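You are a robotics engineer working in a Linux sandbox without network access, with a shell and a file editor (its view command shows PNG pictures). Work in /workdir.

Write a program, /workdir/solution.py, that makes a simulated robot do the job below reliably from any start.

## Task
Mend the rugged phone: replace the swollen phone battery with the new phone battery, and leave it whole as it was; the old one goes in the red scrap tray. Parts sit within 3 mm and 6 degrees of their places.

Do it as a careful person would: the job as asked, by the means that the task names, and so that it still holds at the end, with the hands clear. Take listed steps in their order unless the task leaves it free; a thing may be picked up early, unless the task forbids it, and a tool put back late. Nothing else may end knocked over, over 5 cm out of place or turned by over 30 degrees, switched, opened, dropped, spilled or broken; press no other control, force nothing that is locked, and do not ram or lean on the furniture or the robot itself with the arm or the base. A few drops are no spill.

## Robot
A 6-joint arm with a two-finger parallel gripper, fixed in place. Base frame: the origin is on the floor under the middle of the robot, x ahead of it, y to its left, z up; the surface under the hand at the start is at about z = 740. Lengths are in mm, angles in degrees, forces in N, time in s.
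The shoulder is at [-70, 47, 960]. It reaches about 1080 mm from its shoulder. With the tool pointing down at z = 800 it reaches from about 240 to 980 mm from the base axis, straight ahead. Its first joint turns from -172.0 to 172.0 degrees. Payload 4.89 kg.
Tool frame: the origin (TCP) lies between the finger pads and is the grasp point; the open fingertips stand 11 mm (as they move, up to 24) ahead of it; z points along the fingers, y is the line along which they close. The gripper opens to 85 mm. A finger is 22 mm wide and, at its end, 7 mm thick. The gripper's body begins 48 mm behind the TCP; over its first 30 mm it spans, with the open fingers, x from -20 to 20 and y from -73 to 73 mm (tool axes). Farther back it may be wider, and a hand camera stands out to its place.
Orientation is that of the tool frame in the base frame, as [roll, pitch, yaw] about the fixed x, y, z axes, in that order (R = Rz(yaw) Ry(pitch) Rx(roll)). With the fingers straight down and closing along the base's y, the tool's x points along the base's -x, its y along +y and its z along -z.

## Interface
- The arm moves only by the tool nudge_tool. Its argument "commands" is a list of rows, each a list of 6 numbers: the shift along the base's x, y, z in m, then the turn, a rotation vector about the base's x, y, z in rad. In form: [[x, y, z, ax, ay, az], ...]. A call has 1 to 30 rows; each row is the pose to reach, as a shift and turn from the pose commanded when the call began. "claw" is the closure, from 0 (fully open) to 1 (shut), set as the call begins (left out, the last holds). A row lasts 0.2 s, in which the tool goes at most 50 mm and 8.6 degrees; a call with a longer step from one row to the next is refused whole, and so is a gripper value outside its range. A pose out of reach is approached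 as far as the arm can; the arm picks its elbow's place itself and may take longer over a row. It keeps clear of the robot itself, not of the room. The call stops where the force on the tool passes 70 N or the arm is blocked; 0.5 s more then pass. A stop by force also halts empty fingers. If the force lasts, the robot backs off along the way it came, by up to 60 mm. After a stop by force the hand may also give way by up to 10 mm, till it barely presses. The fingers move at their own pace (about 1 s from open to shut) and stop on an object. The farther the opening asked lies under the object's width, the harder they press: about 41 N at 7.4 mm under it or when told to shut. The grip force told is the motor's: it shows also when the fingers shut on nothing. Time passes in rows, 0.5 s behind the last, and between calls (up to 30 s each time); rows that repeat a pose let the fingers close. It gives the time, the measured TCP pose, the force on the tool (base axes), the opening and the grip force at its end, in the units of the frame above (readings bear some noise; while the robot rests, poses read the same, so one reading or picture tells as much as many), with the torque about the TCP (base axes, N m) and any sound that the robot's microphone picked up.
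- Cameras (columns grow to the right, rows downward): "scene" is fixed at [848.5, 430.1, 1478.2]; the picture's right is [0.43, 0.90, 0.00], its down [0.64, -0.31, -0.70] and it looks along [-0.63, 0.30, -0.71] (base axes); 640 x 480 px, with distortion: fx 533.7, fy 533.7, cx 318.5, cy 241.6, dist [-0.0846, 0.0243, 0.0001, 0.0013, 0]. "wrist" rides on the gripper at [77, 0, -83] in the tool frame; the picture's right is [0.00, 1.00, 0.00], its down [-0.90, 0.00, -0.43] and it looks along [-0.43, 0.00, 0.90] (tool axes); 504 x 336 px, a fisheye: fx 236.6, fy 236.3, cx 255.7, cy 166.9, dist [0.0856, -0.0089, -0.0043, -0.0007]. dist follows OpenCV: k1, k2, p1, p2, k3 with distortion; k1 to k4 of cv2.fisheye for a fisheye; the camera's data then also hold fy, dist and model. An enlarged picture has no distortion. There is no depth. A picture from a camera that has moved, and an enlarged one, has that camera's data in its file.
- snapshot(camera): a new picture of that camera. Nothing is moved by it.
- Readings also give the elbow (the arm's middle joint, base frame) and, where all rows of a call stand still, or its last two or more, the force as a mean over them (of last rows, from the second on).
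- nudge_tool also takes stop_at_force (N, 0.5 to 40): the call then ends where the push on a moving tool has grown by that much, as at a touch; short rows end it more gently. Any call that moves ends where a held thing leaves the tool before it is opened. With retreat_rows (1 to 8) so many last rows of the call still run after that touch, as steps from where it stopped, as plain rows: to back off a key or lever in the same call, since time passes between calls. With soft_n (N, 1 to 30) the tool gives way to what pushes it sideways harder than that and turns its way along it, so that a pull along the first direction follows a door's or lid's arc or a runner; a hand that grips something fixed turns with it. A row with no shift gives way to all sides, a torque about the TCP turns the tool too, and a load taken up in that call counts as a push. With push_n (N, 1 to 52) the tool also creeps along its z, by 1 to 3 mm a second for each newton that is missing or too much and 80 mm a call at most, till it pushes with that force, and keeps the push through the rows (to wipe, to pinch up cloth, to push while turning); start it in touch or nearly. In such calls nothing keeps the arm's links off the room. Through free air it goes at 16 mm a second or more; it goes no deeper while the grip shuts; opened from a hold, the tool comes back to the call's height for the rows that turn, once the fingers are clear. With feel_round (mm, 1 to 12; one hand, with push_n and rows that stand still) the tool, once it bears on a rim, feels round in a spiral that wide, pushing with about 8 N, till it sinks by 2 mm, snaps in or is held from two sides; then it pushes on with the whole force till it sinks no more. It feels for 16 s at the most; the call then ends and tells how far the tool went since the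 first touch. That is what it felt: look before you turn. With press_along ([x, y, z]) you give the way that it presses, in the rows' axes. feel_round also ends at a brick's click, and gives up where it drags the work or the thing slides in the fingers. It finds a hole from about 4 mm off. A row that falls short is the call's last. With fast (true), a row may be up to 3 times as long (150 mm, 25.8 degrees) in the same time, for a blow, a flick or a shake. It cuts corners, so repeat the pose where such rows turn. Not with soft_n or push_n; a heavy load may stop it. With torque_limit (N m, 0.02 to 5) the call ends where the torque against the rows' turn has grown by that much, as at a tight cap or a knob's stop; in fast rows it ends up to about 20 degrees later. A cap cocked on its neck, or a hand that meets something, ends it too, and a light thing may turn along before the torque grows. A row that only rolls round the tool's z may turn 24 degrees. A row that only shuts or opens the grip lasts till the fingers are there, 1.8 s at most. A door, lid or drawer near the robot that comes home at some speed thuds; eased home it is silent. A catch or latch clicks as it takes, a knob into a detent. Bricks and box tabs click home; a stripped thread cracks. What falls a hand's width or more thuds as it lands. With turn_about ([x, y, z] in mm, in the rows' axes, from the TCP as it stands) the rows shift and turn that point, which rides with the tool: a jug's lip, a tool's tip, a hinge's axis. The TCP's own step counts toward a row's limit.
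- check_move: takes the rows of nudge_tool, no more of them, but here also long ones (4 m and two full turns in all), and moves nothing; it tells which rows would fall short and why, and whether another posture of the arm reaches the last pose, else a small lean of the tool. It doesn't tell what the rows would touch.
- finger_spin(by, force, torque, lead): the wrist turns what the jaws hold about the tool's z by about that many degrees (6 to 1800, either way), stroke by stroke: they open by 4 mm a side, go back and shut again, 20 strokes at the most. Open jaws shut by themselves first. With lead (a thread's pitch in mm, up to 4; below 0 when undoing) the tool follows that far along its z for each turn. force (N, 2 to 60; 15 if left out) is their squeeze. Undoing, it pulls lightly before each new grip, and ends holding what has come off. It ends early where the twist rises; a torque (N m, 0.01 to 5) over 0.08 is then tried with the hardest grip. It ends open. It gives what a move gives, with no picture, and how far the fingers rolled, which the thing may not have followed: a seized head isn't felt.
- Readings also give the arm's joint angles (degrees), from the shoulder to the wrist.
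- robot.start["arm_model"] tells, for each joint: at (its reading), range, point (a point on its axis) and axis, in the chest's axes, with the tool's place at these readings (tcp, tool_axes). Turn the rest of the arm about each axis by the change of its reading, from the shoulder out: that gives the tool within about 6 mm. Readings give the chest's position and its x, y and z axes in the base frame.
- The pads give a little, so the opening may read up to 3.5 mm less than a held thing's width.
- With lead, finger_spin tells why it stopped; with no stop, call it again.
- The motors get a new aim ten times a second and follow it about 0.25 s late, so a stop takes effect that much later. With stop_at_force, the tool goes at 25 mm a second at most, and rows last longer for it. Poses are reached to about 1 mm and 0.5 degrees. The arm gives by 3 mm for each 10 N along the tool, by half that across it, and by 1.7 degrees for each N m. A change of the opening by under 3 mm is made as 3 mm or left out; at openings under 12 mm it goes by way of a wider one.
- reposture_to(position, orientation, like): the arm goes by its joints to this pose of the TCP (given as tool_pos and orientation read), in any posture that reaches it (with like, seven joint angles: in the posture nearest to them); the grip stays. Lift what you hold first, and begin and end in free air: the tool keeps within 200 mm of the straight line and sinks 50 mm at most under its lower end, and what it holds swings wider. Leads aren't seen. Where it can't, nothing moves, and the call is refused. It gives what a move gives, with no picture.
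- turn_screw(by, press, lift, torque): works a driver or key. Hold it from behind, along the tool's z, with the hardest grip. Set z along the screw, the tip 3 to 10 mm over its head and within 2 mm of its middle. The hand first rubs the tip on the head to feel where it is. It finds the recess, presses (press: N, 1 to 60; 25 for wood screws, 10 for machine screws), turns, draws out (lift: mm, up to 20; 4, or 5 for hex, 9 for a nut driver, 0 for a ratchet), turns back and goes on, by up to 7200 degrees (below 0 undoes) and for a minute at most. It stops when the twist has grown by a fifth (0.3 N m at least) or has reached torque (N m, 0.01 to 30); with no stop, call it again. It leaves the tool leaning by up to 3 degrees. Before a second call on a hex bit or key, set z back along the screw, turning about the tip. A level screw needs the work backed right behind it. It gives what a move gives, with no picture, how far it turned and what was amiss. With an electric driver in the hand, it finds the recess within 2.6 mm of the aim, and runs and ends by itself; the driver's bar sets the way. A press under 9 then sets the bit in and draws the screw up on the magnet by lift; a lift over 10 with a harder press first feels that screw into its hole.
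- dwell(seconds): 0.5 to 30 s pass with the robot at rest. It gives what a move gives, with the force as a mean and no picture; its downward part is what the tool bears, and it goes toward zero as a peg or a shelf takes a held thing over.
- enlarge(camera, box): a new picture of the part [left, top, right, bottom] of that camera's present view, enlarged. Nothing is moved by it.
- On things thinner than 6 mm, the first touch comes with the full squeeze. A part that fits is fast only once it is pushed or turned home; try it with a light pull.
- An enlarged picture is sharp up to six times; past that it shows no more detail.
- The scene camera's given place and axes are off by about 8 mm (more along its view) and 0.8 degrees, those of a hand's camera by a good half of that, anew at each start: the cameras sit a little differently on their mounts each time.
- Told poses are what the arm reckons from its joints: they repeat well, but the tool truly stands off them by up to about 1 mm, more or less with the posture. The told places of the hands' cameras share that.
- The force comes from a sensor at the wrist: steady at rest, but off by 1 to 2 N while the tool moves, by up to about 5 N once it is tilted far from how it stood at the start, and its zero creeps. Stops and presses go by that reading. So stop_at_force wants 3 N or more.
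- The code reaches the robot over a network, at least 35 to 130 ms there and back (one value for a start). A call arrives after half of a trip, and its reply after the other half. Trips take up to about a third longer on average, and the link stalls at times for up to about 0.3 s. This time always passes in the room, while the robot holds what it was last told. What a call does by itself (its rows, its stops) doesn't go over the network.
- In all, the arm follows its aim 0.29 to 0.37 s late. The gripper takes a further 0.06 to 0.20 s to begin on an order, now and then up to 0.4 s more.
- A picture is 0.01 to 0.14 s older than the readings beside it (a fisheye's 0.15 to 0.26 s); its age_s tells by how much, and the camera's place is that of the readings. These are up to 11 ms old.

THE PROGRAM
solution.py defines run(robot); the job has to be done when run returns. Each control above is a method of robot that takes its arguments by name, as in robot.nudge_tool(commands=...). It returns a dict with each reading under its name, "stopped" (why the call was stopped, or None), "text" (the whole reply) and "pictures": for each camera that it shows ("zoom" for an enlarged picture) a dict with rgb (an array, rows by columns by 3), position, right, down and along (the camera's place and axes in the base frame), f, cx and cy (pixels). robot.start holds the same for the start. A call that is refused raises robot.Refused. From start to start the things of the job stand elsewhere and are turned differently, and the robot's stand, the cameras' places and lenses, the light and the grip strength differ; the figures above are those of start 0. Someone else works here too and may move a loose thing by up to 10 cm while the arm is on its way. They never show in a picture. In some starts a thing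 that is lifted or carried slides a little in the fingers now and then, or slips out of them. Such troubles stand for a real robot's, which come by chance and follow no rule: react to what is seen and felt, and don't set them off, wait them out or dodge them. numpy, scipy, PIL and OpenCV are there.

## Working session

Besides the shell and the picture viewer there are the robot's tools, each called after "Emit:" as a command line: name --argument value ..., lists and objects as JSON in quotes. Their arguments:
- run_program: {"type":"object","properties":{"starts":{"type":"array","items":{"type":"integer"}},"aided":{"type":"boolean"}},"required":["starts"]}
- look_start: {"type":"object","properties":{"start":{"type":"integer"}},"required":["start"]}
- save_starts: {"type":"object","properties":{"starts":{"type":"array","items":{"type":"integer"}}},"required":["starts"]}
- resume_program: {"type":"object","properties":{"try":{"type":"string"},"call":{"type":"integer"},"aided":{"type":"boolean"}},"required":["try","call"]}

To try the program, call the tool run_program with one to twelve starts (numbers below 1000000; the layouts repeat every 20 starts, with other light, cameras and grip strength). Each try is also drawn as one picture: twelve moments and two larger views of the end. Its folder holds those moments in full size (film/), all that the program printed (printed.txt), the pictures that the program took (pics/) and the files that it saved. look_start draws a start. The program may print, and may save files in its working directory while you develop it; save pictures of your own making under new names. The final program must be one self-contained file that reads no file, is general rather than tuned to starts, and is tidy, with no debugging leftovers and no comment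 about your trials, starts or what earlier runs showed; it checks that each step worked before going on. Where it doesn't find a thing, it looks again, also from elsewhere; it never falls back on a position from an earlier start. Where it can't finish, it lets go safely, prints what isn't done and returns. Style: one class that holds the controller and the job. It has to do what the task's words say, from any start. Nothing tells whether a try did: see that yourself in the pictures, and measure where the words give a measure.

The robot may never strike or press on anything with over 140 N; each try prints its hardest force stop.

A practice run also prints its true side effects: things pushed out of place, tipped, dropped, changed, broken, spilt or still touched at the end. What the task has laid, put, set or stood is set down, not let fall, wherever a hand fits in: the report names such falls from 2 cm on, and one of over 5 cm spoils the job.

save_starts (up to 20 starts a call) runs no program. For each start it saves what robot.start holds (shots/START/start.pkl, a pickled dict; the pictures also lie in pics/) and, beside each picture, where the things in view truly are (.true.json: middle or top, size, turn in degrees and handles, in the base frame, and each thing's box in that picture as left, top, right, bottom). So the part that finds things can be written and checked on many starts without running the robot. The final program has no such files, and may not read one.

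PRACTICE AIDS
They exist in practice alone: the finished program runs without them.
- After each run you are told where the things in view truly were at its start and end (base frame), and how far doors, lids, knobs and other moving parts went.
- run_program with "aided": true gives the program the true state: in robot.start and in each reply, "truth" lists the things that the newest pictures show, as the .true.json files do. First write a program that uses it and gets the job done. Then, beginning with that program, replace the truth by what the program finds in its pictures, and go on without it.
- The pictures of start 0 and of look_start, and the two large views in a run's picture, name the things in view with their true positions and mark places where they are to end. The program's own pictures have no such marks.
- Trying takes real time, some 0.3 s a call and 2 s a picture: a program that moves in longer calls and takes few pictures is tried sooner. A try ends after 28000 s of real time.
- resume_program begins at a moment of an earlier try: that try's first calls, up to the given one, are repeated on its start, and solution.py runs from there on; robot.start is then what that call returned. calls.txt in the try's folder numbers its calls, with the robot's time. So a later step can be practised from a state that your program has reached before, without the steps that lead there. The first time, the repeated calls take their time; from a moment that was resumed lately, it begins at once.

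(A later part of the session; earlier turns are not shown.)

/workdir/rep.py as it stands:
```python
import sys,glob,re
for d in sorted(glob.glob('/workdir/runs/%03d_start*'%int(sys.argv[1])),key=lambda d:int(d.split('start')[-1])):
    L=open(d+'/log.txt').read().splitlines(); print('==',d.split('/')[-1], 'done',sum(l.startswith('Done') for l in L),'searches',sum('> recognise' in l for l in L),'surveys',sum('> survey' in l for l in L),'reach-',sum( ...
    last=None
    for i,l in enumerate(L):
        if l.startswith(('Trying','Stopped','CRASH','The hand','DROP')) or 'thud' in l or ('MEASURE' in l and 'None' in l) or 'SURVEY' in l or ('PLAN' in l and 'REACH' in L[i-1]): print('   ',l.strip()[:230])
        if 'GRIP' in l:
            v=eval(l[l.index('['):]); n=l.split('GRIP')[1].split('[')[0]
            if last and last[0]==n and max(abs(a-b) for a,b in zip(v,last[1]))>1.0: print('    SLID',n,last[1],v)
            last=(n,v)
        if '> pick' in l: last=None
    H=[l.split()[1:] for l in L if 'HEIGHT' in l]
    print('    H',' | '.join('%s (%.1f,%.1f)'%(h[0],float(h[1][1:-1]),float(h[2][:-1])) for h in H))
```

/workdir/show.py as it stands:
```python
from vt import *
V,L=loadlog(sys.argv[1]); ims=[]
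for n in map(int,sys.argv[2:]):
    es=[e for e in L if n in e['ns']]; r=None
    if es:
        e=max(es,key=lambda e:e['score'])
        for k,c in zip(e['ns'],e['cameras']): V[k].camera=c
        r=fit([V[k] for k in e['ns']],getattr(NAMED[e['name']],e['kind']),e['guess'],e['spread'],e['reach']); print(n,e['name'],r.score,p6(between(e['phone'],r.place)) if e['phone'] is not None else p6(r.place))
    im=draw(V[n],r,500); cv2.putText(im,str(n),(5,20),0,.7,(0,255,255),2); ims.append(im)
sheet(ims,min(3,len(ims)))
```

```bash
cd /workdir; python3 rep.py 21 | cut -c1-420; grep -h CALIB runs/021_start10[67]/log.txt
```

```text
== 021_start100 done 10 searches 6 surveys 0 reach- 0 ['t371']
    H -0.16 (0.3,0.3) | 1.14 (0.4,0.3) | 1.04 (0.1,0.3) | 1.10 (0.1,0.3)
== 021_start101 done 10 searches 6 surveys 0 reach- 0 ['t367']
    H -0.02 (0.5,0.2) | 1.54 (-0.3,0.4) | 0.98 (0.1,-0.1) | 1.11 (0.1,0.3)
== 021_start102 done 10 searches 7 surveys 0 reach- 0 ['t410']
    PLAN 1s new battery axis 0 grasp [5.08, 86.51, -4.92, 0.0, 0.0, 83.34] room 1.5 goal [60.0, -116.0, -4.92, 0.0, -0.0, 90.0] part [60.0, -116.0, -22.0, 0.0, -0.0, -180.0]
    MEASURE battery connector None
    H -0.32 (0.2,-0.0) | 1.39 (0.2,0.3) | 0.94 (-0.2,0.1) | 0.84 (0.3,0.5)
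== 021_start103 done 10 searches 9 surveys 0 reach- 0 ['t387']
    MEASURE scrap tray None
    MEASURE scrap tray None
    MEASURE scrap tray None
    H -0.26 (-0.1,-0.1) | 1.39 (-0.2,0.1) | 1.10 (0.3,0.1) | 1.17 (-0.2,0.1)
== 021_start104 done 10 searches 7 surveys 0 reach- 0 ['t405']
    Trying again: the fingers didn't close on the battery connector.
    MEASURE battery connector None
    H -0.23 (-0.2,0.0) | 1.31 (0.1,0.8) | 1.00 (0.4,0.0) | 1.18 (0.1,0.1)
== 021_start105 done 10 searches 8 surveys 0 reach- 0 ['t360']
    MEASURE new battery None
    MEASURE new battery None
    H 0.08 (-0.3,0.2) | 0.82 (0.1,-0.3) | 1.17 (0.0,-0.0) | 0.80 (0.3,0.3)
== 021_start106 done 10 searches 9 surveys 1 reach- 0 ['t621']
    MEASURE new battery None
    MEASURE new battery None
    Trying again: the fingers found no room beside the new battery.
    MEASURE new battery None
    Trying again: the new battery slipped out of the fingers.
    SURVEY new battery [-200.86, -54.72, -22.0, 0.0, 0.0, 17.88]
    Trying again: the connector shield didn't go in.
    Trying again: the connector shield didn't go in.
    H -0.16 (0.2,0.4) | 1.31 (0.3,0.1) | 5.10 (0.4,0.8) | 5.10 (-0.1,-0.1) | 5.02 (0.9,-0.1) | 4.81 (-0.7,0.3) | 5.11 (-0.6,0.9) | 5.11 (-0.3,-0.9) | 6.19 (0.4,0.0) | 5.90 (0.4,0.2) | 6.09 (0.8,-0.2) | 5.69 (-1.4,-0.0) | 6.19 (0.1,0.8) | 6.00 (-0.0,-1.4) | 1.15 (0.4,0.0) | 0.81 (-0.0,-0.0)
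== 021_start107 done 10 searches 6 surveys 0 reach- 0 ['t514']
    Trying again: the back cover didn't go in.
    H -0.25 (0.5,0.4) | 1.14 (-0.2,0.1) | 1.00 (0.4,-0.1) | 2.01 (-0.0,0.4) | 1.41 (0.3,-0.2) | 1.21 (0.6,-0.1) | 0.71 (-0.3,0.2) | 0.21 (0.1,0.6) | 0.21 (0.6,-0.5) | 0.99 (0.5,0.2)
== 021_start108 done 10 searches 6 surveys 0 reach- 0 ['t354']
    H 0.21 (-0.2,0.4) | 1.13 (0.5,0.2) | 0.70 (-0.2,0.3) | 1.06 (0.3,0.3)
== 021_start109 done 10 searches 6 surveys 0 reach- 0 ['t392']
    H -0.27 (-0.1,0.5) | 1.31 (0.0,0.0) | 0.85 (-0.0,-0.3) | 1.08 (0.1,0.1)
== 021_start110 done 10 searches 6 surveys 0 reach- 0 ['t353']
    H -0.12 (-0.1,-0.1) | 1.38 (0.4,0.2) | 1.27 (-0.3,-0.0) | 1.12 (0.4,-0.0)
== 021_start111 done 10 searches 7 surveys 0 reach- 0 ['t399']
    Trying again: the fingers didn't close on the new battery.
    MEASURE new battery None
    H -0.22 (0.4,0.4) | 1.18 (0.2,0.3) | 0.61 (0.0,0.1) | 0.93 (0.1,0.3)
  CALIB mount [-6.31, 0.14, -6.97, 0.59, -0.04, 0.11] phone [604.92, 307.43, 762.7, 0.0, 0.0, -45.15]
  CALIB mount [-1.56, -3.19, 7.26, -0.43, 0.4, -0.27] phone [545.28, -209.8, 762.6, 0.0, 0.0, -90.03]
```

```bash
cd /workdir; grep -n "GRIP\|HEIGHT\|MEASURE\|Trying\|Done\|snap\|pop" runs/021_start106/log.txt | cut -c1-170; echo; grep -n "GRIP\|HEIGHT\|MEASURE\|Trying\|Done\|snap\|pop" runs/021_start107/log.txt | cut -c1-170
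```

```text
64:Done: find the phone.
74:  MEASURE back cover [0.22, 0.19, 0.0, 0.0, 0.0, -0.01]
83:    #32 t50 [0.15, -0.31, 50.3, 0.1, -0.3, -0.05] err [-0.4, -0.3, 0.2] F [-0.4, 0.3, -0.7] op 34.9 42.7 j6 62.4  heard: pop
98:  MEASURE back cover [-1.0, -236.04, -22.0, 0.0, 0.0, 0.01]
99:Done: take off the back cover.
110:  MEASURE connector shield [-21.16, 0.41, 0.0, 0.0, 0.0, 0.05]
118:    #50 t79 [-22.98, 0.26, 24.8, -0.2, -0.1, -0.05] err [0.0, -0.2, -0.3] F [0.4, 0.0, 0.1] op 56.8 41.6 j6 64.3  heard: pop
137:  MEASURE connector shield [-26.45, -121.66, -22.0, 0.0, 0.0, 0.07]
138:Done: take off the connector shield.
150:  MEASURE battery connector [-27.12, 0.36, 0.0, 0.0, 0.0, -0.03]
160:    #74 t116 [-27.01, 0.18, 38.3, 0.2, 0.3, -0.05] err [0.3, -0.6, -0.4] F [0.0, 0.0, -0.1] op 18.1 43.0 j6 64.4  heard: pop
177:  MEASURE battery connector [-88.58, -114.13, -22.0, 0.0, 0.0, -0.08]
178:Done: unplug the battery connector.
203:  MEASURE scrap tray [224.97, 15.72, -22.0, 0.0, 0.0, -179.98]
210:  MEASURE swollen battery [23.18, 0.45, 0.0, 0.0, 0.0, 0.09]
234:  MEASURE scrap tray [224.96, 15.78, -22.0, 0.0, 0.0, -179.97]
242:  MEASURE swollen battery [224.51, 16.53, -18.0, 0.0, 0.0, 0.24]
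243:Done: put the swollen battery in the scrap tray.
269:  MEASURE new battery None
282:  MEASURE new battery None
298:  MEASURE new battery [-259.18, -8.33, -22.0, 0.0, 0.0, 28.62]
305:Trying again: the fingers found no room beside the new battery.
317:  MEASURE new battery None
334:  MEASURE new battery [-273.49, -75.54, -22.0, 0.0, 0.0, 33.71]
344:  GRIP new battery [-0.14, 0.07, -23.23, -0.31, 0.03, -0.21]
350:Trying again: the new battery slipped out of the fingers.
368:  MEASURE new battery [-200.86, -54.72, -22.0, 0.0, 0.0, 17.88]
379:  GRIP new battery [-0.28, 0.09, -23.24, -0.01, 0.28, -0.14]
393:  GRIP new battery [-0.26, 0.14, -23.36, -0.02, 0.26, -0.12]
399:  HEIGHT -0.16 [0.19, 0.4, -0.16, 0.08, 0.06, 0.03]
411:  MEASURE new battery [23.75, 0.93, 0.0, 0.0, 0.0, -0.02]
412:Done: put in the new battery.
423:  MEASURE battery connector [-88.55, -114.21, -22.0, 0.0, 0.0, 0.02]
433:  GRIP battery connector [0.01, 0.22, -28.59, -0.0, -0.07, -0.09]
447:  GRIP battery connector [0.01, 0.22, -28.59, -0.0, -0.28, -0.02]
455:  HEIGHT 1.31 [0.34, 0.11, 1.31, -0.0, -0.28, 0.03]
457:    #221 t326 [-27.29, 0.18, 28.7, 0.0, 0.0, 0.15] err [-0.3, 0.4, 9.6] F [-5.4, -2.2, 23.1] op 18.1 42.5 j6 64.4  heard: snap
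470:  MEASURE battery connector [-26.93, 0.31, 0.0, 0.0, 0.0, -0.13]
471:Done: plug in the battery connector.
484:  MEASURE connector shield [-26.51, -121.71, -22.0, 0.0, 0.0, -0.02]
494:  GRIP connector shield [1.58, -0.09, -25.19, 0.0, -0.13, 0.08]
508:  GRIP connector shield [1.58, -0.09, -25.19, 0.0, -0.13, 0.08]
518:  HEIGHT 5.10 [0.37, 0.78, 5.1, -0.1, 0.27, 0.13]
528:  GRIP connector shield [1.58, -0.09, -25.19, 0.0, -0.13, 0.08]
536:  HEIGHT 5.10 [-0.13, -0.05, 5.1, -0.2, 0.27, -0.36]
546:  GRIP connector shield [1.58, -0.09, -25.19, 0.0, -0.13, 0.08]
551:  HEIGHT 5.02 [0.92, -0.06, 5.02, -0.4, -0.33, 0.14]
561:  GRIP connector shield [1.58, -0.09, -25.19, 0.0, -0.13, 0.08]
566:  HEIGHT 4.81 [-0.7, 0.34, 4.81, -0.3, -0.03, 0.14]
576:  GRIP connector shield [1.58, -0.09, -25.19, 0.0, -0.13, 0.08]
581:  HEIGHT 5.11 [-0.56, 0.9, 5.11, -0.3, -0.03, 0.14]
591:  GRIP connector shield [1.58, -0.09, -25.19, 0.0, -0.13, 0.08]
598:  HEIGHT 5.11 [-0.32, -0.92, 5.11, 0.1, 0.07, -0.47]
600:Trying again: the connector shield didn't go in.
621:  MEASURE connector shield [-78.4, -122.2, -22.0, 0.0, 0.0, -0.24]
631:  GRIP connector shield [1.99, -0.18, -25.3, -0.4, -0.18, -0.08]
645:  GRIP connector shield [1.99, -0.18, -25.3, -0.4, -0.18, -0.08]
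655:  HEIGHT 6.19 [0.4, 0.01, 6.19, 0.2, 0.12, -0.03]
665:  GRIP connector shield [1.99, -0.18, -25.3, -0.4, -0.18, -0.08]
671:  HEIGHT 5.90 [0.39, 0.21, 5.9, -0.3, -0.18, -0.03]
681:  GRIP connector shield [1.99, -0.18, -25.3, -0.4, -0.18, -0.08]
686:  HEIGHT 6.09 [0.75, -0.22, 6.09, -0.2, 0.12, 0.47]
696:  GRIP connector shield [1.99, -0.18, -25.3, -0.4, -0.18, -0.08]
705:  HEIGHT 5.69 [-1.44, -0.03, 5.69, -0.5, 0.12, -0.13]
715:  GRIP connector shield [1.99, -0.18, -25.3, -0.4, -0.18, -0.08]
722:  HEIGHT 6.19 [0.14, 0.84, 6.19, 0.0, 0.22, -0.13]
732:  GRIP connector shield [1.99, -0.18, -25.3, -0.4, -0.18, -0.08]
739:  HEIGHT 6.00 [-0.03, -1.39, 6.0, -0.4, -0.18, -0.13]
741:Trying again: the connector shield didn't go in.
762:  MEASURE connector shield [-13.8, -121.05, -22.0, 0.0, 0.0, -0.11]
772:  GRIP connector shield [1.7, -0.15, -25.29, -0.39, -0.32, -0.16]
786:  GRIP connector shield [1.9, -0.02, -25.53, -0.4, -0.48, 0.11]
792:  HEIGHT 1.15 [0.39, 0.0, 1.15, 0.3, 0.11, 0.06]
794:    #382 t549 [-22.83, -0.02, 25.3, 0.6, 0.5, 0.05] err [-0.3, 0.3, 9.4] F [-6.4, -1.8, 23.3] op 56.8 42.1 j6 63.9  heard: snap
807:  MEASURE connector shield [-21.16, 0.27, 0.0, 0.0, 0.0, -0.06]
808:Done: fit the connector shield.
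818:  MEASURE back cover [-0.49, -235.91, -22.0, 0.0, 0.0, 0.0]
832:  GRIP back cover [-0.26, -0.04, -40.06, -0.2, -0.09, -0.06]
846:  GRIP back cover [-0.25, -0.06, -40.49, -0.21, -0.18, -0.12]
856:  HEIGHT 0.81 [-0.04, -0.01, 0.81, 0.09, -0.08, -0.06]
859:    #421 t604 [0.08, 0.04, 40.5, 0.3, 0.1, 0.05] err [-0.2, 0.4, 13.9] F [-7.7, -2.2, 29.9] op 34.9 42.7 j6 62.1  heard: snap
869:  MEASURE back cover [-0.01, 0.15, 0.0, 0.0, 0.0, -0.0]
870:Done: fit the back cover.
879:  MEASURE scrap tray [225.07, 15.99, -22.0, 0.0, 0.0, -179.98]
887:  MEASURE swollen battery [224.45, 16.43, -18.0, 0.0, 0.0, 0.17]
888:Done: see that the swollen battery is still in the tray.

64:Done: find the phone.
74:  MEASURE back cover [0.01, -0.08, 0.0, 0.0, 0.0, 0.01]
83:    #32 t50 [0.2, -0.08, 50.1, 0.0, 0.1, 0.03] err [-0.0, -0.2, -0.0] F [-0.1, 0.1, -0.7] op 34.8 43.5 j6 51.9  heard: pop
98:  MEASURE back cover [5.7, -220.02, -22.0, 0.0, 0.0, 0.01]
99:Done: take off the back cover.
110:  MEASURE connector shield [-20.72, 0.14, 0.0, 0.0, 0.0, -0.01]
120:    #52 t84 [-22.5, 0.51, 35.2, 0.0, 0.0, 0.03] err [-0.2, 0.3, 0.1] F [0.5, 0.0, -0.4] op 56.8 43.0 j6 54.0  heard: pop
138:  MEASURE connector shield [-114.48, -122.32, -22.0, 0.0, 0.0, 0.09]
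139:Done: take off the connector shield.
151:  MEASURE battery connector [-26.59, -0.17, 0.0, 0.0, 0.0, -0.04]
161:    #75 t118 [-27.2, 0.31, 38.5, 0.2, -0.1, 0.03] err [0.5, 0.1, -0.2] F [-0.2, -0.1, -0.3] op 18.0 43.9 j6 54.4  heard: pop
178:  MEASURE battery connector [-33.55, -115.05, -22.0, 0.0, 0.0, 0.01]
179:Done: unplug the battery connector.
204:  MEASURE scrap tray [225.04, 14.98, -22.0, 0.0, 0.0, 180.0]
211:  MEASURE swollen battery [23.36, -0.07, 0.0, 0.0, 0.0, 0.03]
236:  MEASURE scrap tray [225.05, 15.11, -22.0, 0.0, 0.0, 179.99]
244:  MEASURE swollen battery [224.99, 14.48, -18.0, 0.0, 0.0, 0.03]
245:Done: put the swollen battery in the scrap tray.
274:  MEASURE new battery [-298.67, 45.98, -22.0, 0.0, 0.0, 18.32]
284:  GRIP new battery [0.19, -0.01, -23.01, -0.0, 0.11, 0.0]
299:  GRIP new battery [0.2, -0.0, -23.05, -0.0, 0.14, -0.04]
309:  HEIGHT -0.25 [0.48, 0.4, -0.25, -0.0, 0.04, 0.08]
321:  MEASURE new battery [23.89, 0.27, 0.0, 0.0, 0.0, 0.08]
322:Done: put in the new battery.
333:  MEASURE battery connector [-33.86, -114.94, -22.0, 0.0, 0.0, -0.0]
343:  GRIP battery connector [0.73, 0.05, -29.08, 0.0, -0.08, -0.08]
357:  GRIP battery connector [0.91, 0.05, -29.25, 0.01, -0.44, -0.11]
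367:  HEIGHT 1.14 [-0.2, 0.09, 1.14, -0.09, -0.04, -0.08]
369:    #181 t263 [-27.2, 0.11, 29.3, 0.0, 0.4, -0.07] err [0.4, -0.5, 9.5] F [-4.8, 3.9, 25.0] op 18.0 44.3 j6 54.3  heard: snap
382:  MEASURE battery connector [-26.87, -0.03, 0.0, 0.0, 0.0, -0.02]
383:Done: plug in the battery connector.
396:  MEASURE connector shield [-114.16, -122.46, -22.0, 0.0, 0.0, -0.02]
406:  GRIP connector shield [1.39, -0.06, -25.03, 0.0, -0.08, -0.03]
420:  GRIP connector shield [1.58, 0.04, -25.29, -0.0, -0.34, 0.26]
425:  HEIGHT 1.00 [0.42, -0.09, 1.0, -0.0, 0.06, -0.12]
427:    #211 t304 [-22.4, 0.01, 25.0, -0.0, 0.2, -0.37] err [0.0, 0.6, 9.4] F [-4.3, 3.8, 25.1] op 56.8 42.4 j6 54.3  heard: snap
440:  MEASURE connector shield [-20.77, 0.24, 0.0, 0.0, 0.0, -0.25]
441:Done: fit the connector shield.
452:  MEASURE back cover [5.66, -219.91, -22.0, 0.0, 0.0, 0.02]
462:  GRIP back cover [-0.24, -0.04, -40.43, 0.0, -0.09, -0.12]
476:  GRIP back cover [-0.23, -0.01, -40.59, 0.0, -0.12, -0.16]
481:  HEIGHT 2.01 [-0.01, 0.38, 2.01, 0.0, -0.02, 0.07]
494:  GRIP back cover [-0.23, -0.01, -40.59, 0.0, -0.12, -0.16]
501:  HEIGHT 1.41 [0.26, -0.25, 1.41, 0.1, -0.12, 0.07]
514:  GRIP back cover [-0.23, -0.01, -40.59, 0.0, -0.12, -0.16]
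524:  HEIGHT 1.21 [0.59, -0.12, 1.21, 0.0, -0.02, 0.07]
538:  GRIP back cover [-0.23, -0.01, -40.59, 0.0, -0.12, -0.16]
544:  HEIGHT 0.71 [-0.34, 0.18, 0.71, 0.0, -0.12, 0.27]
558:  GRIP back cover [-0.23, -0.01, -40.59, 0.0, -0.12, -0.16]
564:  HEIGHT 0.21 [0.06, 0.58, 0.21, 0.0, -0.12, 0.17]
578:  GRIP back cover [-0.23, -0.01, -40.59, 0.0, -0.12, -0.16]
588:  HEIGHT 0.21 [0.62, -0.45, 0.21, 0.1, 0.08, -0.03]
594:Trying again: the back cover didn't go in.
613:  MEASURE back cover [196.31, -236.15, -22.0, 0.0, 0.0, -9.17]
623:  GRIP back cover [0.38, 0.03, -40.53, 0.2, -0.27, -0.15]
638:  GRIP back cover [0.4, 0.05, -40.7, 0.2, -0.29, -0.16]
646:  HEIGHT 0.99 [0.53, 0.2, 0.99, 0.0, 0.21, -0.13]
648:    #335 t499 [-0.1, -0.08, 40.8, -0.1, 0.5, 0.13] err [-0.1, 0.4, 10.4] F [-4.5, 3.4, 25.7] op 34.8 42.9 j6 51.7  heard: snap
658:  MEASURE back cover [0.02, -0.13, 0.0, 0.0, 0.0, -0.08]
659:Done: fit the back cover.
668:  MEASURE scrap tray [225.16, 15.01, -22.0, 0.0, 0.0, -179.97]
676:  MEASURE swollen battery [224.99, 14.64, -18.0, 0.0, 0.0, 0.04]
677:Done: see that the swollen battery is still in the tray.
```

```bash
cd /workdir; sed -n 484,520p runs/021_start106/log.txt | cut -c1-170; sed -n 629,656p runs/021_start106/log.txt | cut -c1-170; echo; sed -n 462,600p runs/021_start107/log.txt | cut -c1-175 | awk '!/fit back/ || (n++%7==0)'
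```

```text
  MEASURE connector shield [-26.51, -121.71, -22.0, 0.0, 0.0, -0.02]
  > pick
    #235 t342 [-16.71, -121.91, 57.7, -0.0, 0.1, 0.05] err [-0.4, -0.0, -0.3] F [-0.2, -0.2, -0.1] op 85.3 0.1 j6 57.2  
    #236 t344 [-28.44, -121.94, 57.8, -0.0, 0.1, 0.05] err [-0.1, -0.2, -0.2] F [-0.3, -0.6, 0.1] op 66.4 0.1 j6 58.4  
    #237 t345 [-28.44, -122.08, 15.4, -0.0, 0.1, 0.05] err [-0.2, -0.3, -0.2] F [-0.2, 0.1, 0.0] op 66.4 0.0 j6 58.3  
    #238 t346 [-28.44, -122.08, 15.5, -0.0, 0.1, 0.05] err [-0.2, -0.3, -0.1] F [-0.5, 0.1, 0.1] op 66.4 0.1 j6 58.4  
    #239 t348 [-28.16, -122.08, 3.1, -0.0, 0.1, 0.05] err [-0.0, -0.5, 0.0] F [-0.2, -0.2, 0.2] op 66.4 0.0 j6 58.3  
    #240 t351 [-28.16, -122.08, 3.2, -0.0, 0.1, 0.05] err [-0.0, -0.5, 0.1] F [-0.6, -0.1, 0.2] op 56.8 41.9 j6 58.3  
  > check_grip
      fit connector shield marks pic [61] 0.2 score 0.86 [-26.63, -122.18, -21.99, 0.0, -0.03, 0.13]
  GRIP connector shield [1.58, -0.09, -25.19, 0.0, -0.13, 0.08]
    #242 t353 [-28.37, -121.87, 12.6, -0.0, 0.1, 0.05] err [-0.0, -0.2, -0.5] F [-0.2, -0.1, -0.7] op 56.8 41.7 j6 58.4  
  > insert
    #243 t354 [-28.37, -122.15, 44.3, -0.0, 0.1, 0.05] err [-0.2, -0.4, 0.1] F [-0.4, -0.3, -1.1] op 56.8 41.3 j6 58.4  
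    #244 t357 [-22.91, 0.61, 44.1, 0.1, 0.4, 0.05] err [-0.1, 0.2, -0.1] F [-0.3, -0.5, -0.9] op 56.8 41.7 j6 63.9  
    #245 t358 [-23.12, 0.54, 39.0, 0.1, 0.4, 0.05] err [-0.3, 0.3, -0.2] F [0.3, -0.3, -0.2] op 56.8 42.2 j6 63.9  
  > check_grip
      fit connector shield marks pic [62] 0.7 score 0.14 [-21.74, 0.4, 13.69, 0.11, 0.18, -0.06]
      fit connector shield marks pic [62] 0.7 score 0.25 [-21.71, 0.75, 12.62, 0.1, 0.29, 0.11]
      fit connector shield marks pic [62] 0.7 score 0.23 [-21.72, 0.89, 11.7, 0.1, 0.32, 0.85]
      fit connector shield marks pic [62] 0.7 score 0.19 [-21.73, 0.64, 10.14, 0.1, 0.35, -0.33]
      fit connector shield marks pic [62] 0.7 score 0.19 [-21.74, 0.44, 9.02, 0.1, 0.25, 0.26]
      fit connector shield marks pic [62] 0.7 score 0.18 [-21.79, 0.36, 7.72, 0.1, 0.14, -0.34]
      fit connector shield marks pic [62] 0.7 score 0.10 [-21.72, 0.34, 6.7, 0.11, 0.34, 0.04]
  GRIP connector shield [1.58, -0.09, -25.19, 0.0, -0.13, 0.08]
    #247 t360 [-23.12, 0.68, 31.6, 0.1, 0.4, 0.05] err [-0.2, 0.4, 0.4] F [0.1, -0.1, -0.5] op 56.8 41.9 j6 63.9  
    #248 t361 [-22.27, -0.16, 31.5, 0.1, 0.4, 0.05] err [-0.3, -0.5, 0.3] F [0.4, 0.2, -0.2] op 56.8 41.5 j6 63.8  
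    #249 t362 [-23.12, 0.68, 31.3, 0.1, 0.4, 0.05] err [-0.4, 0.2, 0.1] F [-0.3, -0.1, -0.1] op 56.8 42.1 j6 63.9  
    #250 t364 [-23.12, 0.68, 31.3, 0.1, 0.4, 0.05] err [-0.5, 0.5, 0.1] F [-0.1, -0.5, -0.3] op 56.8 41.8 j6 63.9  
    #251 t365 [-22.48, -0.09, 31.4, 0.1, 0.4, 0.05] err [-0.8, -0.2, 0.2] F [-0.1, 0.3, -0.5] op 56.8 41.3 j6 63.8  
    #252 t366 [-21.7, 0.69, 31.5, 0.1, 0.4, 0.05] err [0.1, -0.6, 0.3] F [-0.1, -0.2, -0.6] op 56.8 41.6 j6 63.8  
    #253 t368 [-22.2, 1.18, 30.4, 0.1, 0.4, 0.05] err [0.0, 0.0, 0.0] F [0.3, -0.1, -0.5] op 56.8 42.0 j6 63.9 stopped in row 4: the force on the tool changed by as much 
    #254 t369 [-22.2, 1.32, 30.3, -0.1, 0.4, 0.05] err [0.1, 0.1, 2.9] F [-0.3, 0.0, 6.6] op 56.8 41.5 j6 63.9  
  > height_over
  HEIGHT 5.10 [0.37, 0.78, 5.1, -0.1, 0.27, 0.13]
    #255 t371 [-23.12, 0.54, 36.9, 0.0, 0.4, -0.45] err [-0.3, 0.3, -0.3] F [-0.1, -0.4, -0.8] op 56.8 42.3 j6 64.4  
  > check_grip
  > check_grip
      fit connector shield marks pic [70] 0.2 score 0.86 [-78.52, -121.88, -22.01, 0.0, 0.02, -0.03]
  GRIP connector shield [1.99, -0.18, -25.3, -0.4, -0.18, -0.08]
    #305 t441 [-80.77, -121.94, 12.9, 0.4, 0.2, 0.05] err [-0.1, 0.4, -0.2] F [-0.2, 0.0, -0.6] op 56.8 42.0 j6 63.8  
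  > insert
    #306 t443 [-80.77, -122.08, 44.7, 0.4, 0.2, 0.05] err [-0.2, 0.3, 0.2] F [0.1, -0.4, -0.5] op 56.8 41.7 j6 63.8  
    #307 t445 [-23.4, 0.97, 44.6, 0.9, 0.3, 0.05] err [0.2, 0.6, 0.3] F [-0.1, -0.5, -0.6] op 56.8 41.5 j6 63.9  
    #308 t447 [-23.4, 0.97, 39.2, 0.9, 0.3, 0.05] err [0.2, 0.6, -0.1] F [-0.2, 0.4, -0.3] op 56.8 42.4 j6 63.9  
  > check_grip
      fit connector shield marks pic [71] 0.7 score 0.14 [-21.54, 0.89, 13.76, 0.51, 0.13, 0.44]
      fit connector shield marks pic [71] 0.7 score 0.24 [-21.58, 1.25, 12.49, 0.5, -0.03, 0.33]
      fit connector shield marks pic [71] 0.7 score 0.25 [-21.46, 1.45, 11.83, 0.5, 0.44, 0.32]
      fit connector shield marks pic [71] 0.7 score 0.17 [-21.57, 1.37, 10.23, 0.5, 0.13, -0.38]
      fit connector shield marks pic [71] 0.7 score 0.18 [-21.59, 1.19, 8.92, 0.5, 0.07, 0.06]
      fit connector shield marks pic [71] 0.7 score 0.15 [-21.56, 1.18, 7.87, 0.5, 0.09, -0.11]
      fit connector shield marks pic [71] 0.7 score 0.15 [-21.56, 1.19, 6.74, 0.5, 0.1, -0.22]
  GRIP connector shield [1.99, -0.18, -25.3, -0.4, -0.18, -0.08]
    #310 t448 [-23.54, 0.82, 31.4, 0.8, 0.3, 0.05] err [-0.0, 0.6, 0.1] F [-0.6, -0.3, 1.4] op 56.8 42.1 j6 63.9  
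    #311 t450 [-22.69, -0.02, 31.5, 0.9, 0.3, 0.05] err [-0.1, -0.1, 0.2] F [-0.5, -0.1, 0.3] op 56.8 42.5 j6 63.8  
    #312 t451 [-22.69, 0.12, 31.5, 0.9, 0.3, 0.05] err [0.0, -0.4, 0.2] F [-0.3, 0.0, 0.1] op 56.8 42.1 j6 63.8  
    #313 t452 [-23.54, 0.54, 31.7, 0.9, 0.3, 0.05] err [-0.2, 0.1, 0.4] F [-0.2, -0.3, 0.1] op 56.8 42.4 j6 63.9  
    #314 t454 [-23.54, 0.54, 31.7, 0.9, 0.3, 0.05] err [-0.4, 0.4, 0.4] F [-0.5, -0.4, 0.6] op 56.8 42.3 j6 63.9  
    #315 t455 [-22.69, 0.12, 31.6, 0.9, 0.3, 0.05] err [-0.3, -0.2, 0.3] F [-0.3, -0.4, 0.2] op 56.8 42.2 j6 63.8  
    #316 t456 [-22.69, 0.26, 31.6, 0.9, 0.3, 0.05] err [0.0, 0.0, 0.0] F [-0.4, 0.1, 0.9] op 56.8 42.1 j6 63.8 stopped in row 4: the force on the tool changed by as much 
    #317 t458 [-22.62, 0.33, 31.5, 0.6, 0.3, 0.05] err [0.1, 0.0, 2.7] F [-1.4, -0.7, 6.6] op 56.8 42.4 j6 63.9  
  > height_over
  HEIGHT 6.19 [0.4, 0.01, 6.19, 0.2, 0.12, -0.03]
    #318 t460 [-23.19, 0.9, 37.2, 0.3, -0.1, 0.05] err [0.3, 0.4, -0.1] F [0.3, 0.0, -0.1] op 56.8 42.2 j6 64.1  

  GRIP back cover [-0.24, -0.04, -40.43, 0.0, -0.09, -0.12]
    #233 t334 [5.9, -220.28, 27.9, -0.1, 0.1, 0.13] err [-0.6, 0.2, -0.2] F [0.0, 0.6, -0.9] op 34.8 44.1 j6 27.7  
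  > insert
    #234 t335 [5.4, -220.28, 59.4, -0.1, 0.1, 0.13] err [-0.6, 0.7, -0.1] F [0.7, -0.1, -1.0] op 34.8 43.8 j6 27.7  
    #235 t339 [-0.1, -0.48, 59.2, -0.1, 0.1, 0.13] err [-0.4, 0.4, -0.2] F [-0.1, 0.1, -0.9] op 34.8 43.6 j6 51.8  
    #236 t340 [-0.1, -0.28, 54.3, -0.1, 0.1, 0.13] err [-0.2, 0.4, -0.1] F [0.1, 0.1, -0.3] op 34.8 44.0 j6 51.8  
  > check_grip
      fit back cover marks pic [52] 0.7 score 0.96 [-0.4, -0.37, 13.71, -0.1, -0.02, -0.03]
  GRIP back cover [-0.23, -0.01, -40.59, 0.0, -0.12, -0.16]
    #238 t342 [0.1, 0.02, 46.8, -0.1, 0.1, 0.13] err [0.1, 0.2, 0.2] F [0.0, -0.1, -0.3] op 34.8 43.5 j6 51.8  
    #239 t344 [0.2, 0.12, 42.6, 0.0, 0.1, 0.13] err [0.0, 0.0, 0.0] F [0.4, 0.2, -0.3] op 34.8 43.4 j6 51.8 stopped in row 8: the force on the tool changed by as much as was a
    #240 t346 [0.3, 0.32, 42.6, 0.0, 0.1, 0.23] err [0.2, -0.1, 3.1] F [-1.9, 1.0, 10.1] op 34.8 43.7 j6 51.7  
  > height_over
  HEIGHT 2.01 [-0.01, 0.38, 2.01, 0.0, -0.02, 0.07]
    #241 t347 [0.5, 0.42, 42.5, 0.0, 0.1, 0.23] err [0.3, -0.3, 7.0] F [-2.6, 2.6, 19.0] op 34.8 43.7 j6 51.7  
    #242 t349 [0.5, 0.42, 42.4, 0.0, -0.0, 0.33] err [0.3, -0.3, 10.9] F [-4.9, 4.6, 28.9] op 34.8 43.8 j6 51.6  
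    #243 t351 [0.5, 0.52, 42.3, 0.0, -0.0, 0.33] err [0.4, -0.3, 14.8] F [-7.6, 6.2, 39.0] op 34.8 43.7 j6 51.6  
    #244 t353 [0.7, -0.28, 52.5, -0.1, 0.1, 0.13] err [-0.2, -0.4, -0.1] F [0.1, 0.0, -1.4] op 34.8 43.6 j6 51.7  
  > check_grip
      fit back cover marks pic [53] 0.7 score 0.17 [0.48, -0.36, 12.14, -0.1, 0.1, -0.07]
  GRIP back cover [-0.23, -0.01, -40.59, 0.0, -0.12, -0.16]
    #246 t355 [0.5, -0.18, 46.1, -0.1, 0.1, 0.13] err [-0.1, -0.2, -0.5] F [0.3, -0.1, -0.7] op 34.8 43.8 j6 51.7  
    #247 t357 [0.8, -0.08, 42.0, 0.0, 0.1, 0.13] err [0.0, 0.0, 0.0] F [0.3, 0.2, 1.0] op 34.8 43.6 j6 51.7 stopped in row 8: the force on the tool changed by as much as was a
    #248 t359 [0.3, 0.02, 42.0, 0.1, 0.1, 0.13] err [0.1, 0.5, 2.4] F [0.1, 0.5, 4.6] op 34.8 43.9 j6 51.7  
    #249 t360 [0.4, 0.22, 42.0, 0.1, 0.1, 0.13] err [0.3, 0.4, 3.5] F [0.8, 0.3, 4.7] op 34.8 43.6 j6 51.7  
    #250 t361 [0.5, -0.38, 42.0, 0.1, -0.0, 0.23] err [-0.3, 0.3, 4.5] F [0.6, 0.8, 8.1] op 34.8 43.6 j6 51.7  
  > height_over
  HEIGHT 1.41 [0.26, -0.25, 1.41, 0.1, -0.12, 0.07]
    #251 t363 [0.8, 0.02, 41.8, -0.0, 0.1, 0.33] err [0.1, 0.0, 8.3] F [-2.6, 2.5, 19.9] op 34.8 44.2 j6 51.6  
    #252 t365 [0.8, 0.02, 41.8, -0.0, -0.0, 0.33] err [0.1, 0.0, 12.3] F [-5.7, 4.4, 31.8] op 34.8 43.5 j6 51.6  
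    #253 t366 [0.8, 0.02, 41.7, -0.0, -0.1, 0.33] err [0.1, 0.0, 15.0] F [-6.6, 2.7, 37.8] op 34.8 43.3 j6 51.6  
    #254 t369 [-0.4, 0.02, 52.3, -0.1, 0.1, 0.13] err [0.1, 0.7, -0.3] F [0.3, 0.2, -0.7] op 34.8 43.9 j6 51.8  
  > check_grip
      fit back cover marks pic [54] 0.7 score 0.12 [-0.63, -0.06, 11.89, -0.1, 0.03, -0.08]
  GRIP back cover [-0.23, -0.01, -40.59, 0.0, -0.12, -0.16]
    #256 t370 [0.8, -0.18, 46.8, -0.1, 0.1, 0.13] err [-0.1, 0.5, 0.2] F [0.2, 0.0, -0.5] op 34.8 43.9 j6 51.7  
    #257 t372 [0.7, -0.08, 46.8, -0.1, 0.1, 0.13] err [-0.1, 1.0, 0.2] F [0.2, 0.2, -0.2] op 34.8 43.8 j6 51.7  
    #258 t373 [1.9, 0.02, 46.8, -0.1, 0.1, 0.13] err [-0.0, 0.2, 0.2] F [0.3, 0.2, -0.6] op 34.8 43.3 j6 51.7  
    #259 t374 [0.4, -0.08, 46.6, -0.1, 0.1, 0.13] err [-0.1, 1.3, 0.0] F [0.1, -0.1, -0.7] op 34.8 43.9 j6 51.7  
    #260 t376 [1.9, -0.18, 46.4, -0.1, 0.1, 0.13] err [-0.2, 0.5, -0.2] F [0.2, 0.0, -0.5] op 34.8 43.7 j6 51.7  
    #261 t377 [1.9, -0.18, 46.4, -0.1, 0.1, 0.13] err [-0.3, 0.1, -0.2] F [0.2, 0.1, -0.6] op 34.8 43.6 j6 51.7  
    #262 t379 [0.9, -0.28, 41.9, -0.1, 0.2, 0.13] err [0.0, 0.0, 0.0] F [0.3, 0.8, -0.3] op 34.8 44.0 j6 51.7 stopped in row 7: the force on the tool changed by as much as was
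    #263 t380 [0.9, -0.18, 41.8, -0.0, 0.1, 0.23] err [0.1, 0.0, 2.9] F [-3.3, 3.0, 10.7] op 34.8 44.1 j6 51.6  
  > height_over
  HEIGHT 1.21 [0.59, -0.12, 1.21, 0.0, -0.02, 0.07]
    #264 t382 [0.9, -0.08, 41.6, 0.1, 0.1, 0.33] err [0.2, 0.0, 6.7] F [-1.4, 2.6, 14.1] op 34.8 44.6 j6 51.6  
    #265 t384 [0.9, 0.02, 41.5, -0.0, 0.1, 0.33] err [0.3, 0.0, 10.6] F [-5.0, 4.3, 23.1] op 34.8 43.6 j6 51.6  
    #266 t386 [0.9, 0.02, 41.4, -0.0, -0.0, 0.33] err [0.3, 0.0, 14.5] F [-6.7, 5.9, 34.0] op 34.8 43.4 j6 51.6  
    #267 t387 [0.9, 0.02, 41.4, -0.0, -0.0, 0.33] err [0.3, 0.0, 16.5] F [-8.0, 6.6, 39.9] op 34.8 43.6 j6 51.6  
    #268 t390 [0.9, -0.18, 52.4, -0.0, -0.0, 0.33] err [-0.1, -0.6, -0.2] F [0.0, -0.1, -0.7] op 34.8 43.5 j6 51.5  
  > check_grip
      fit back cover marks pic [55] 0.7 score 0.12 [0.73, -0.18, 11.94, 0.0, -0.04, -0.1]
  GRIP back cover [-0.23, -0.01, -40.59, 0.0, -0.12, -0.16]
    #270 t391 [-0.3, -0.28, 46.2, -0.0, 0.1, 0.33] err [-0.2, -0.4, -0.4] F [0.4, -0.2, -0.6] op 34.8 43.9 j6 51.6  
    #271 t392 [-0.3, -0.18, 46.2, -0.0, -0.0, 0.33] err [-0.3, -0.6, -0.4] F [0.4, -0.4, -0.3] op 34.8 43.2 j6 51.6  
    #272 t395 [-0.2, -0.08, 41.3, -0.0, -0.0, 0.33] err [0.0, 0.0, 0.0] F [0.1, -0.5, -0.1] op 34.8 44.4 j6 51.6 stopped in row 9: the force on the tool changed by as much as 
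    #273 t397 [-0.1, 0.12, 41.3, -0.0, -0.0, 0.43] err [0.2, -0.1, 3.0] F [-5.0, 2.3, 14.7] op 34.8 43.9 j6 51.6  
  > height_over
  HEIGHT 0.71 [-0.34, 0.18, 0.71, 0.0, -0.12, 0.27]
    #274 t398 [-0.2, 0.22, 41.2, 0.1, -0.2, 0.43] err [0.3, 0.0, 6.9] F [-2.2, -0.8, 17.3] op 34.8 43.7 j6 51.6  
    #275 t400 [-0.2, 0.22, 41.1, -0.0, -0.2, 0.53] err [0.3, 0.0, 10.8] F [-5.1, 1.5, 29.6] op 34.8 43.8 j6 51.6  
    #276 t402 [-0.1, 0.22, 41.0, 0.1, -0.2, 0.53] err [0.3, -0.1, 14.6] F [-6.8, 2.7, 37.0] op 34.8 43.8 j6 51.6  
    #277 t403 [-0.1, 0.22, 40.9, 0.1, -0.2, 0.53] err [0.3, -0.1, 15.5] F [-7.2, 2.7, 39.2] op 34.8 43.7 j6 51.6  
    #278 t406 [-0.1, 0.12, 52.5, -0.0, -0.0, 0.33] err [0.2, 0.4, -0.1] F [0.3, -0.1, -0.8] op 34.8 43.7 j6 51.6  
  > check_grip
      fit back cover marks pic [56] 0.7 score 0.10 [-0.29, 0.13, 11.97, 0.0, 0.03, -0.42]
  GRIP back cover [-0.23, -0.01, -40.59, 0.0, -0.12, -0.16]
    #280 t407 [-0.3, 1.02, 46.7, -0.0, 0.1, 0.33] err [0.1, 0.6, 0.1] F [0.1, 0.0, -0.4] op 34.8 44.1 j6 51.7  
    #281 t408 [0.6, 1.02, 46.7, -0.0, -0.0, 0.33] err [0.1, 0.2, 0.1] F [0.2, -0.2, -0.4] op 34.8 43.7 j6 51.6  
    #282 t411 [0.3, 0.32, 40.8, -0.0, 0.1, 0.33] err [0.0, 0.0, 0.0] F [-0.5, -0.2, -0.2] op 34.8 43.5 j6 51.6 stopped in row 8: the force on the tool changed by as much as wa
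    #283 t412 [0.3, 0.52, 40.8, -0.0, -0.0, 0.33] err [0.2, 0.0, 3.0] F [-5.9, 1.4, 8.6] op 34.8 43.5 j6 51.6  
  > height_over
  HEIGHT 0.21 [0.06, 0.58, 0.21, 0.0, -0.12, 0.17]
    #284 t414 [0.4, 0.52, 40.7, 0.1, -0.0, 0.53] err [0.2, -0.1, 6.9] F [-5.4, 1.7, 15.1] op 34.8 43.8 j6 51.5  
    #285 t416 [0.4, 0.62, 40.6, 0.1, -0.1, 0.53] err [0.3, -0.1, 10.8] F [-4.4, 1.7, 21.8] op 34.8 44.0 j6 51.5  
    #286 t418 [0.5, 0.62, 40.6, 0.1, -0.1, 0.53] err [0.3, -0.2, 14.8] F [-5.9, 5.0, 34.2] op 34.8 44.0 j6 51.5  
    #287 t419 [0.5, 0.62, 40.5, 0.1, -0.1, 0.53] err [0.3, -0.2, 16.8] F [-7.6, 6.9, 42.9] op 34.8 44.0 j6 51.4  
    #288 t422 [0.6, 0.62, 52.7, -0.0, -0.0, 0.33] err [0.7, -0.3, 0.1] F [0.3, 0.3, -1.2] op 34.8 43.7 j6 51.6  
  > check_grip
      fit back cover marks pic [57] 0.7 score 0.10 [0.41, 0.63, 12.16, 0.0, 0.04, -0.46]
  GRIP back cover [-0.23, -0.01, -40.59, 0.0, -0.12, -0.16]
    #290 t423 [0.5, -0.58, 46.7, -0.0, -0.0, 0.33] err [0.5, -0.2, 0.1] F [0.4, 0.0, -0.4] op 34.8 44.0 j6 51.5  
    #291 t425 [0.5, -0.58, 46.7, -0.0, -0.0, 0.33] err [0.8, -0.3, 0.1] F [0.4, -0.1, -0.7] op 34.8 44.2 j6 51.5  
    #292 t426 [0.5, -0.58, 46.7, -0.0, -0.0, 0.33] err [1.1, -0.4, 0.1] F [0.7, -0.1, -0.7] op 34.8 43.8 j6 51.5  
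    #293 t427 [0.6, -1.48, 46.5, -0.0, -0.0, 0.33] err [0.6, -0.6, -0.1] F [0.3, 0.2, -0.6] op 34.8 44.1 j6 51.5  
    #294 t429 [-0.3, -0.78, 47.3, -0.0, 0.1, 0.33] err [1.0, 0.1, 0.7] F [0.4, 0.4, -0.8] op 34.8 43.8 j6 51.6  
    #295 t430 [-0.3, -0.78, 47.3, -0.0, -0.0, 0.33] err [1.2, 0.5, 0.7] F [0.4, 0.1, -0.5] op 34.8 43.9 j6 51.6  
    #296 t433 [0.7, -0.58, 40.7, 0.1, -0.0, 0.33] err [0.0, 0.0, 0.0] F [0.7, -0.1, 0.3] op 34.8 43.7 j6 51.5 stopped in row 10: the force on the tool changed by as much as wa
    #297 t434 [1.0, -0.58, 40.8, 0.1, 0.2, 0.13] err [0.0, -0.3, 2.9] F [2.3, 1.5, 8.0] op 34.8 44.0 j6 51.7  
  > height_over
  HEIGHT 0.21 [0.62, -0.45, 0.21, 0.1, 0.08, -0.03]
    #298 t436 [1.1, -0.38, 40.7, 0.2, 0.2, -0.07] err [0.2, -0.4, 6.8] F [-1.2, 0.3, 17.8] op 34.8 43.7 j6 51.8  
    #299 t438 [1.1, -0.28, 40.7, 0.1, 0.1, 0.03] err [0.3, -0.4, 10.8] F [-3.5, 2.4, 27.0] op 34.8 43.7 j6 51.8  
    #300 t439 [1.2, -0.28, 40.6, 0.2, 0.1, 0.03] err [0.3, -0.5, 14.7] F [-4.9, 3.3, 35.2] op 34.8 43.7 j6 51.8  
    #301 t441 [1.2, -0.28, 40.6, 0.2, 0.1, 0.03] err [0.3, -0.5, 16.3] F [-5.3, 4.6, 41.3] op 34.8 44.0 j6 51.8  
    #302 t444 [-0.2, -0.98, 52.1, 0.1, 0.5, -0.17] err [-0.9, 0.5, -0.5] F [0.5, -0.5, -1.1] op 34.8 43.4 j6 51.8  
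Trying again: the back cover didn't go in.
  > set_down
    #303 t444 [-0.1, -0.88, 59.4, 0.1, 0.5, -0.17] err [-0.8, 0.4, -0.2] F [0.2, 0.2, -1.0] op 34.8 43.4 j6 51.8  
    #304 t449 [186.3, -225.1, 59.4, -0.3, 0.5, -0.07] err [-0.3, 0.7, -0.2] F [1.0, 0.6, -0.8] op 34.8 44.0 j6 17.1  
    #305 t450 [196.01, -236.49, 58.9, -0.3, 0.5, -0.07] err [-0.5, 0.3, -0.7] F [0.8, 0.2, -0.7] op 34.8 44.0 j6 15.4  
    #306 t453 [196.0, -236.19, 28.6, -0.3, 0.5, -0.07] err [-0.2, 0.3, 0.0] F [0.2, 0.0, -0.6] op 34.8 44.0 j6 15.4  
    #307 t456 [196.7, -236.09, 16.7, -0.1, 0.1, -0.07] err [0.0, 0.0, 0.0] F [0.4, -0.7, 0.2] op 34.4 44.1 j6 15.3 stopped in row 12: the force on the tool changed by as much 
```

```bash
cd /workdir; python3 show.py 21:106 61 62 71; cp v/m.png v/m1.png; python3 show.py 21:107 51 52 53; python3 -c "
import cv2,numpy as np
a,b=cv2.imread('v/m1.png'),cv2.imread('v/m.png'); cv2.imwrite('v/m.png',np.vstack([a,b]))"
```

```text
61 connector shield 0.8555979410057547 [ -26.63 -122.18  -21.99    0.     -0.03    0.13]
62 connector shield 0.2491691449903092 [-21.71   0.75  12.62   0.1    0.29   0.11]
71 connector shield 0.2491406787116572 [-21.46   1.45  11.83   0.5    0.44   0.32]
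51 back cover 0.9480050773292692 [   5.79 -220.22  -22.03    0.      0.01    0.01]
52 back cover 0.9569225720613757 [-0.4  -0.37 13.71 -0.1  -0.02 -0.03]
53 back cover 0.16895444585281838 [ 0.48 -0.36 12.14 -0.1   0.1  -0.07]
```

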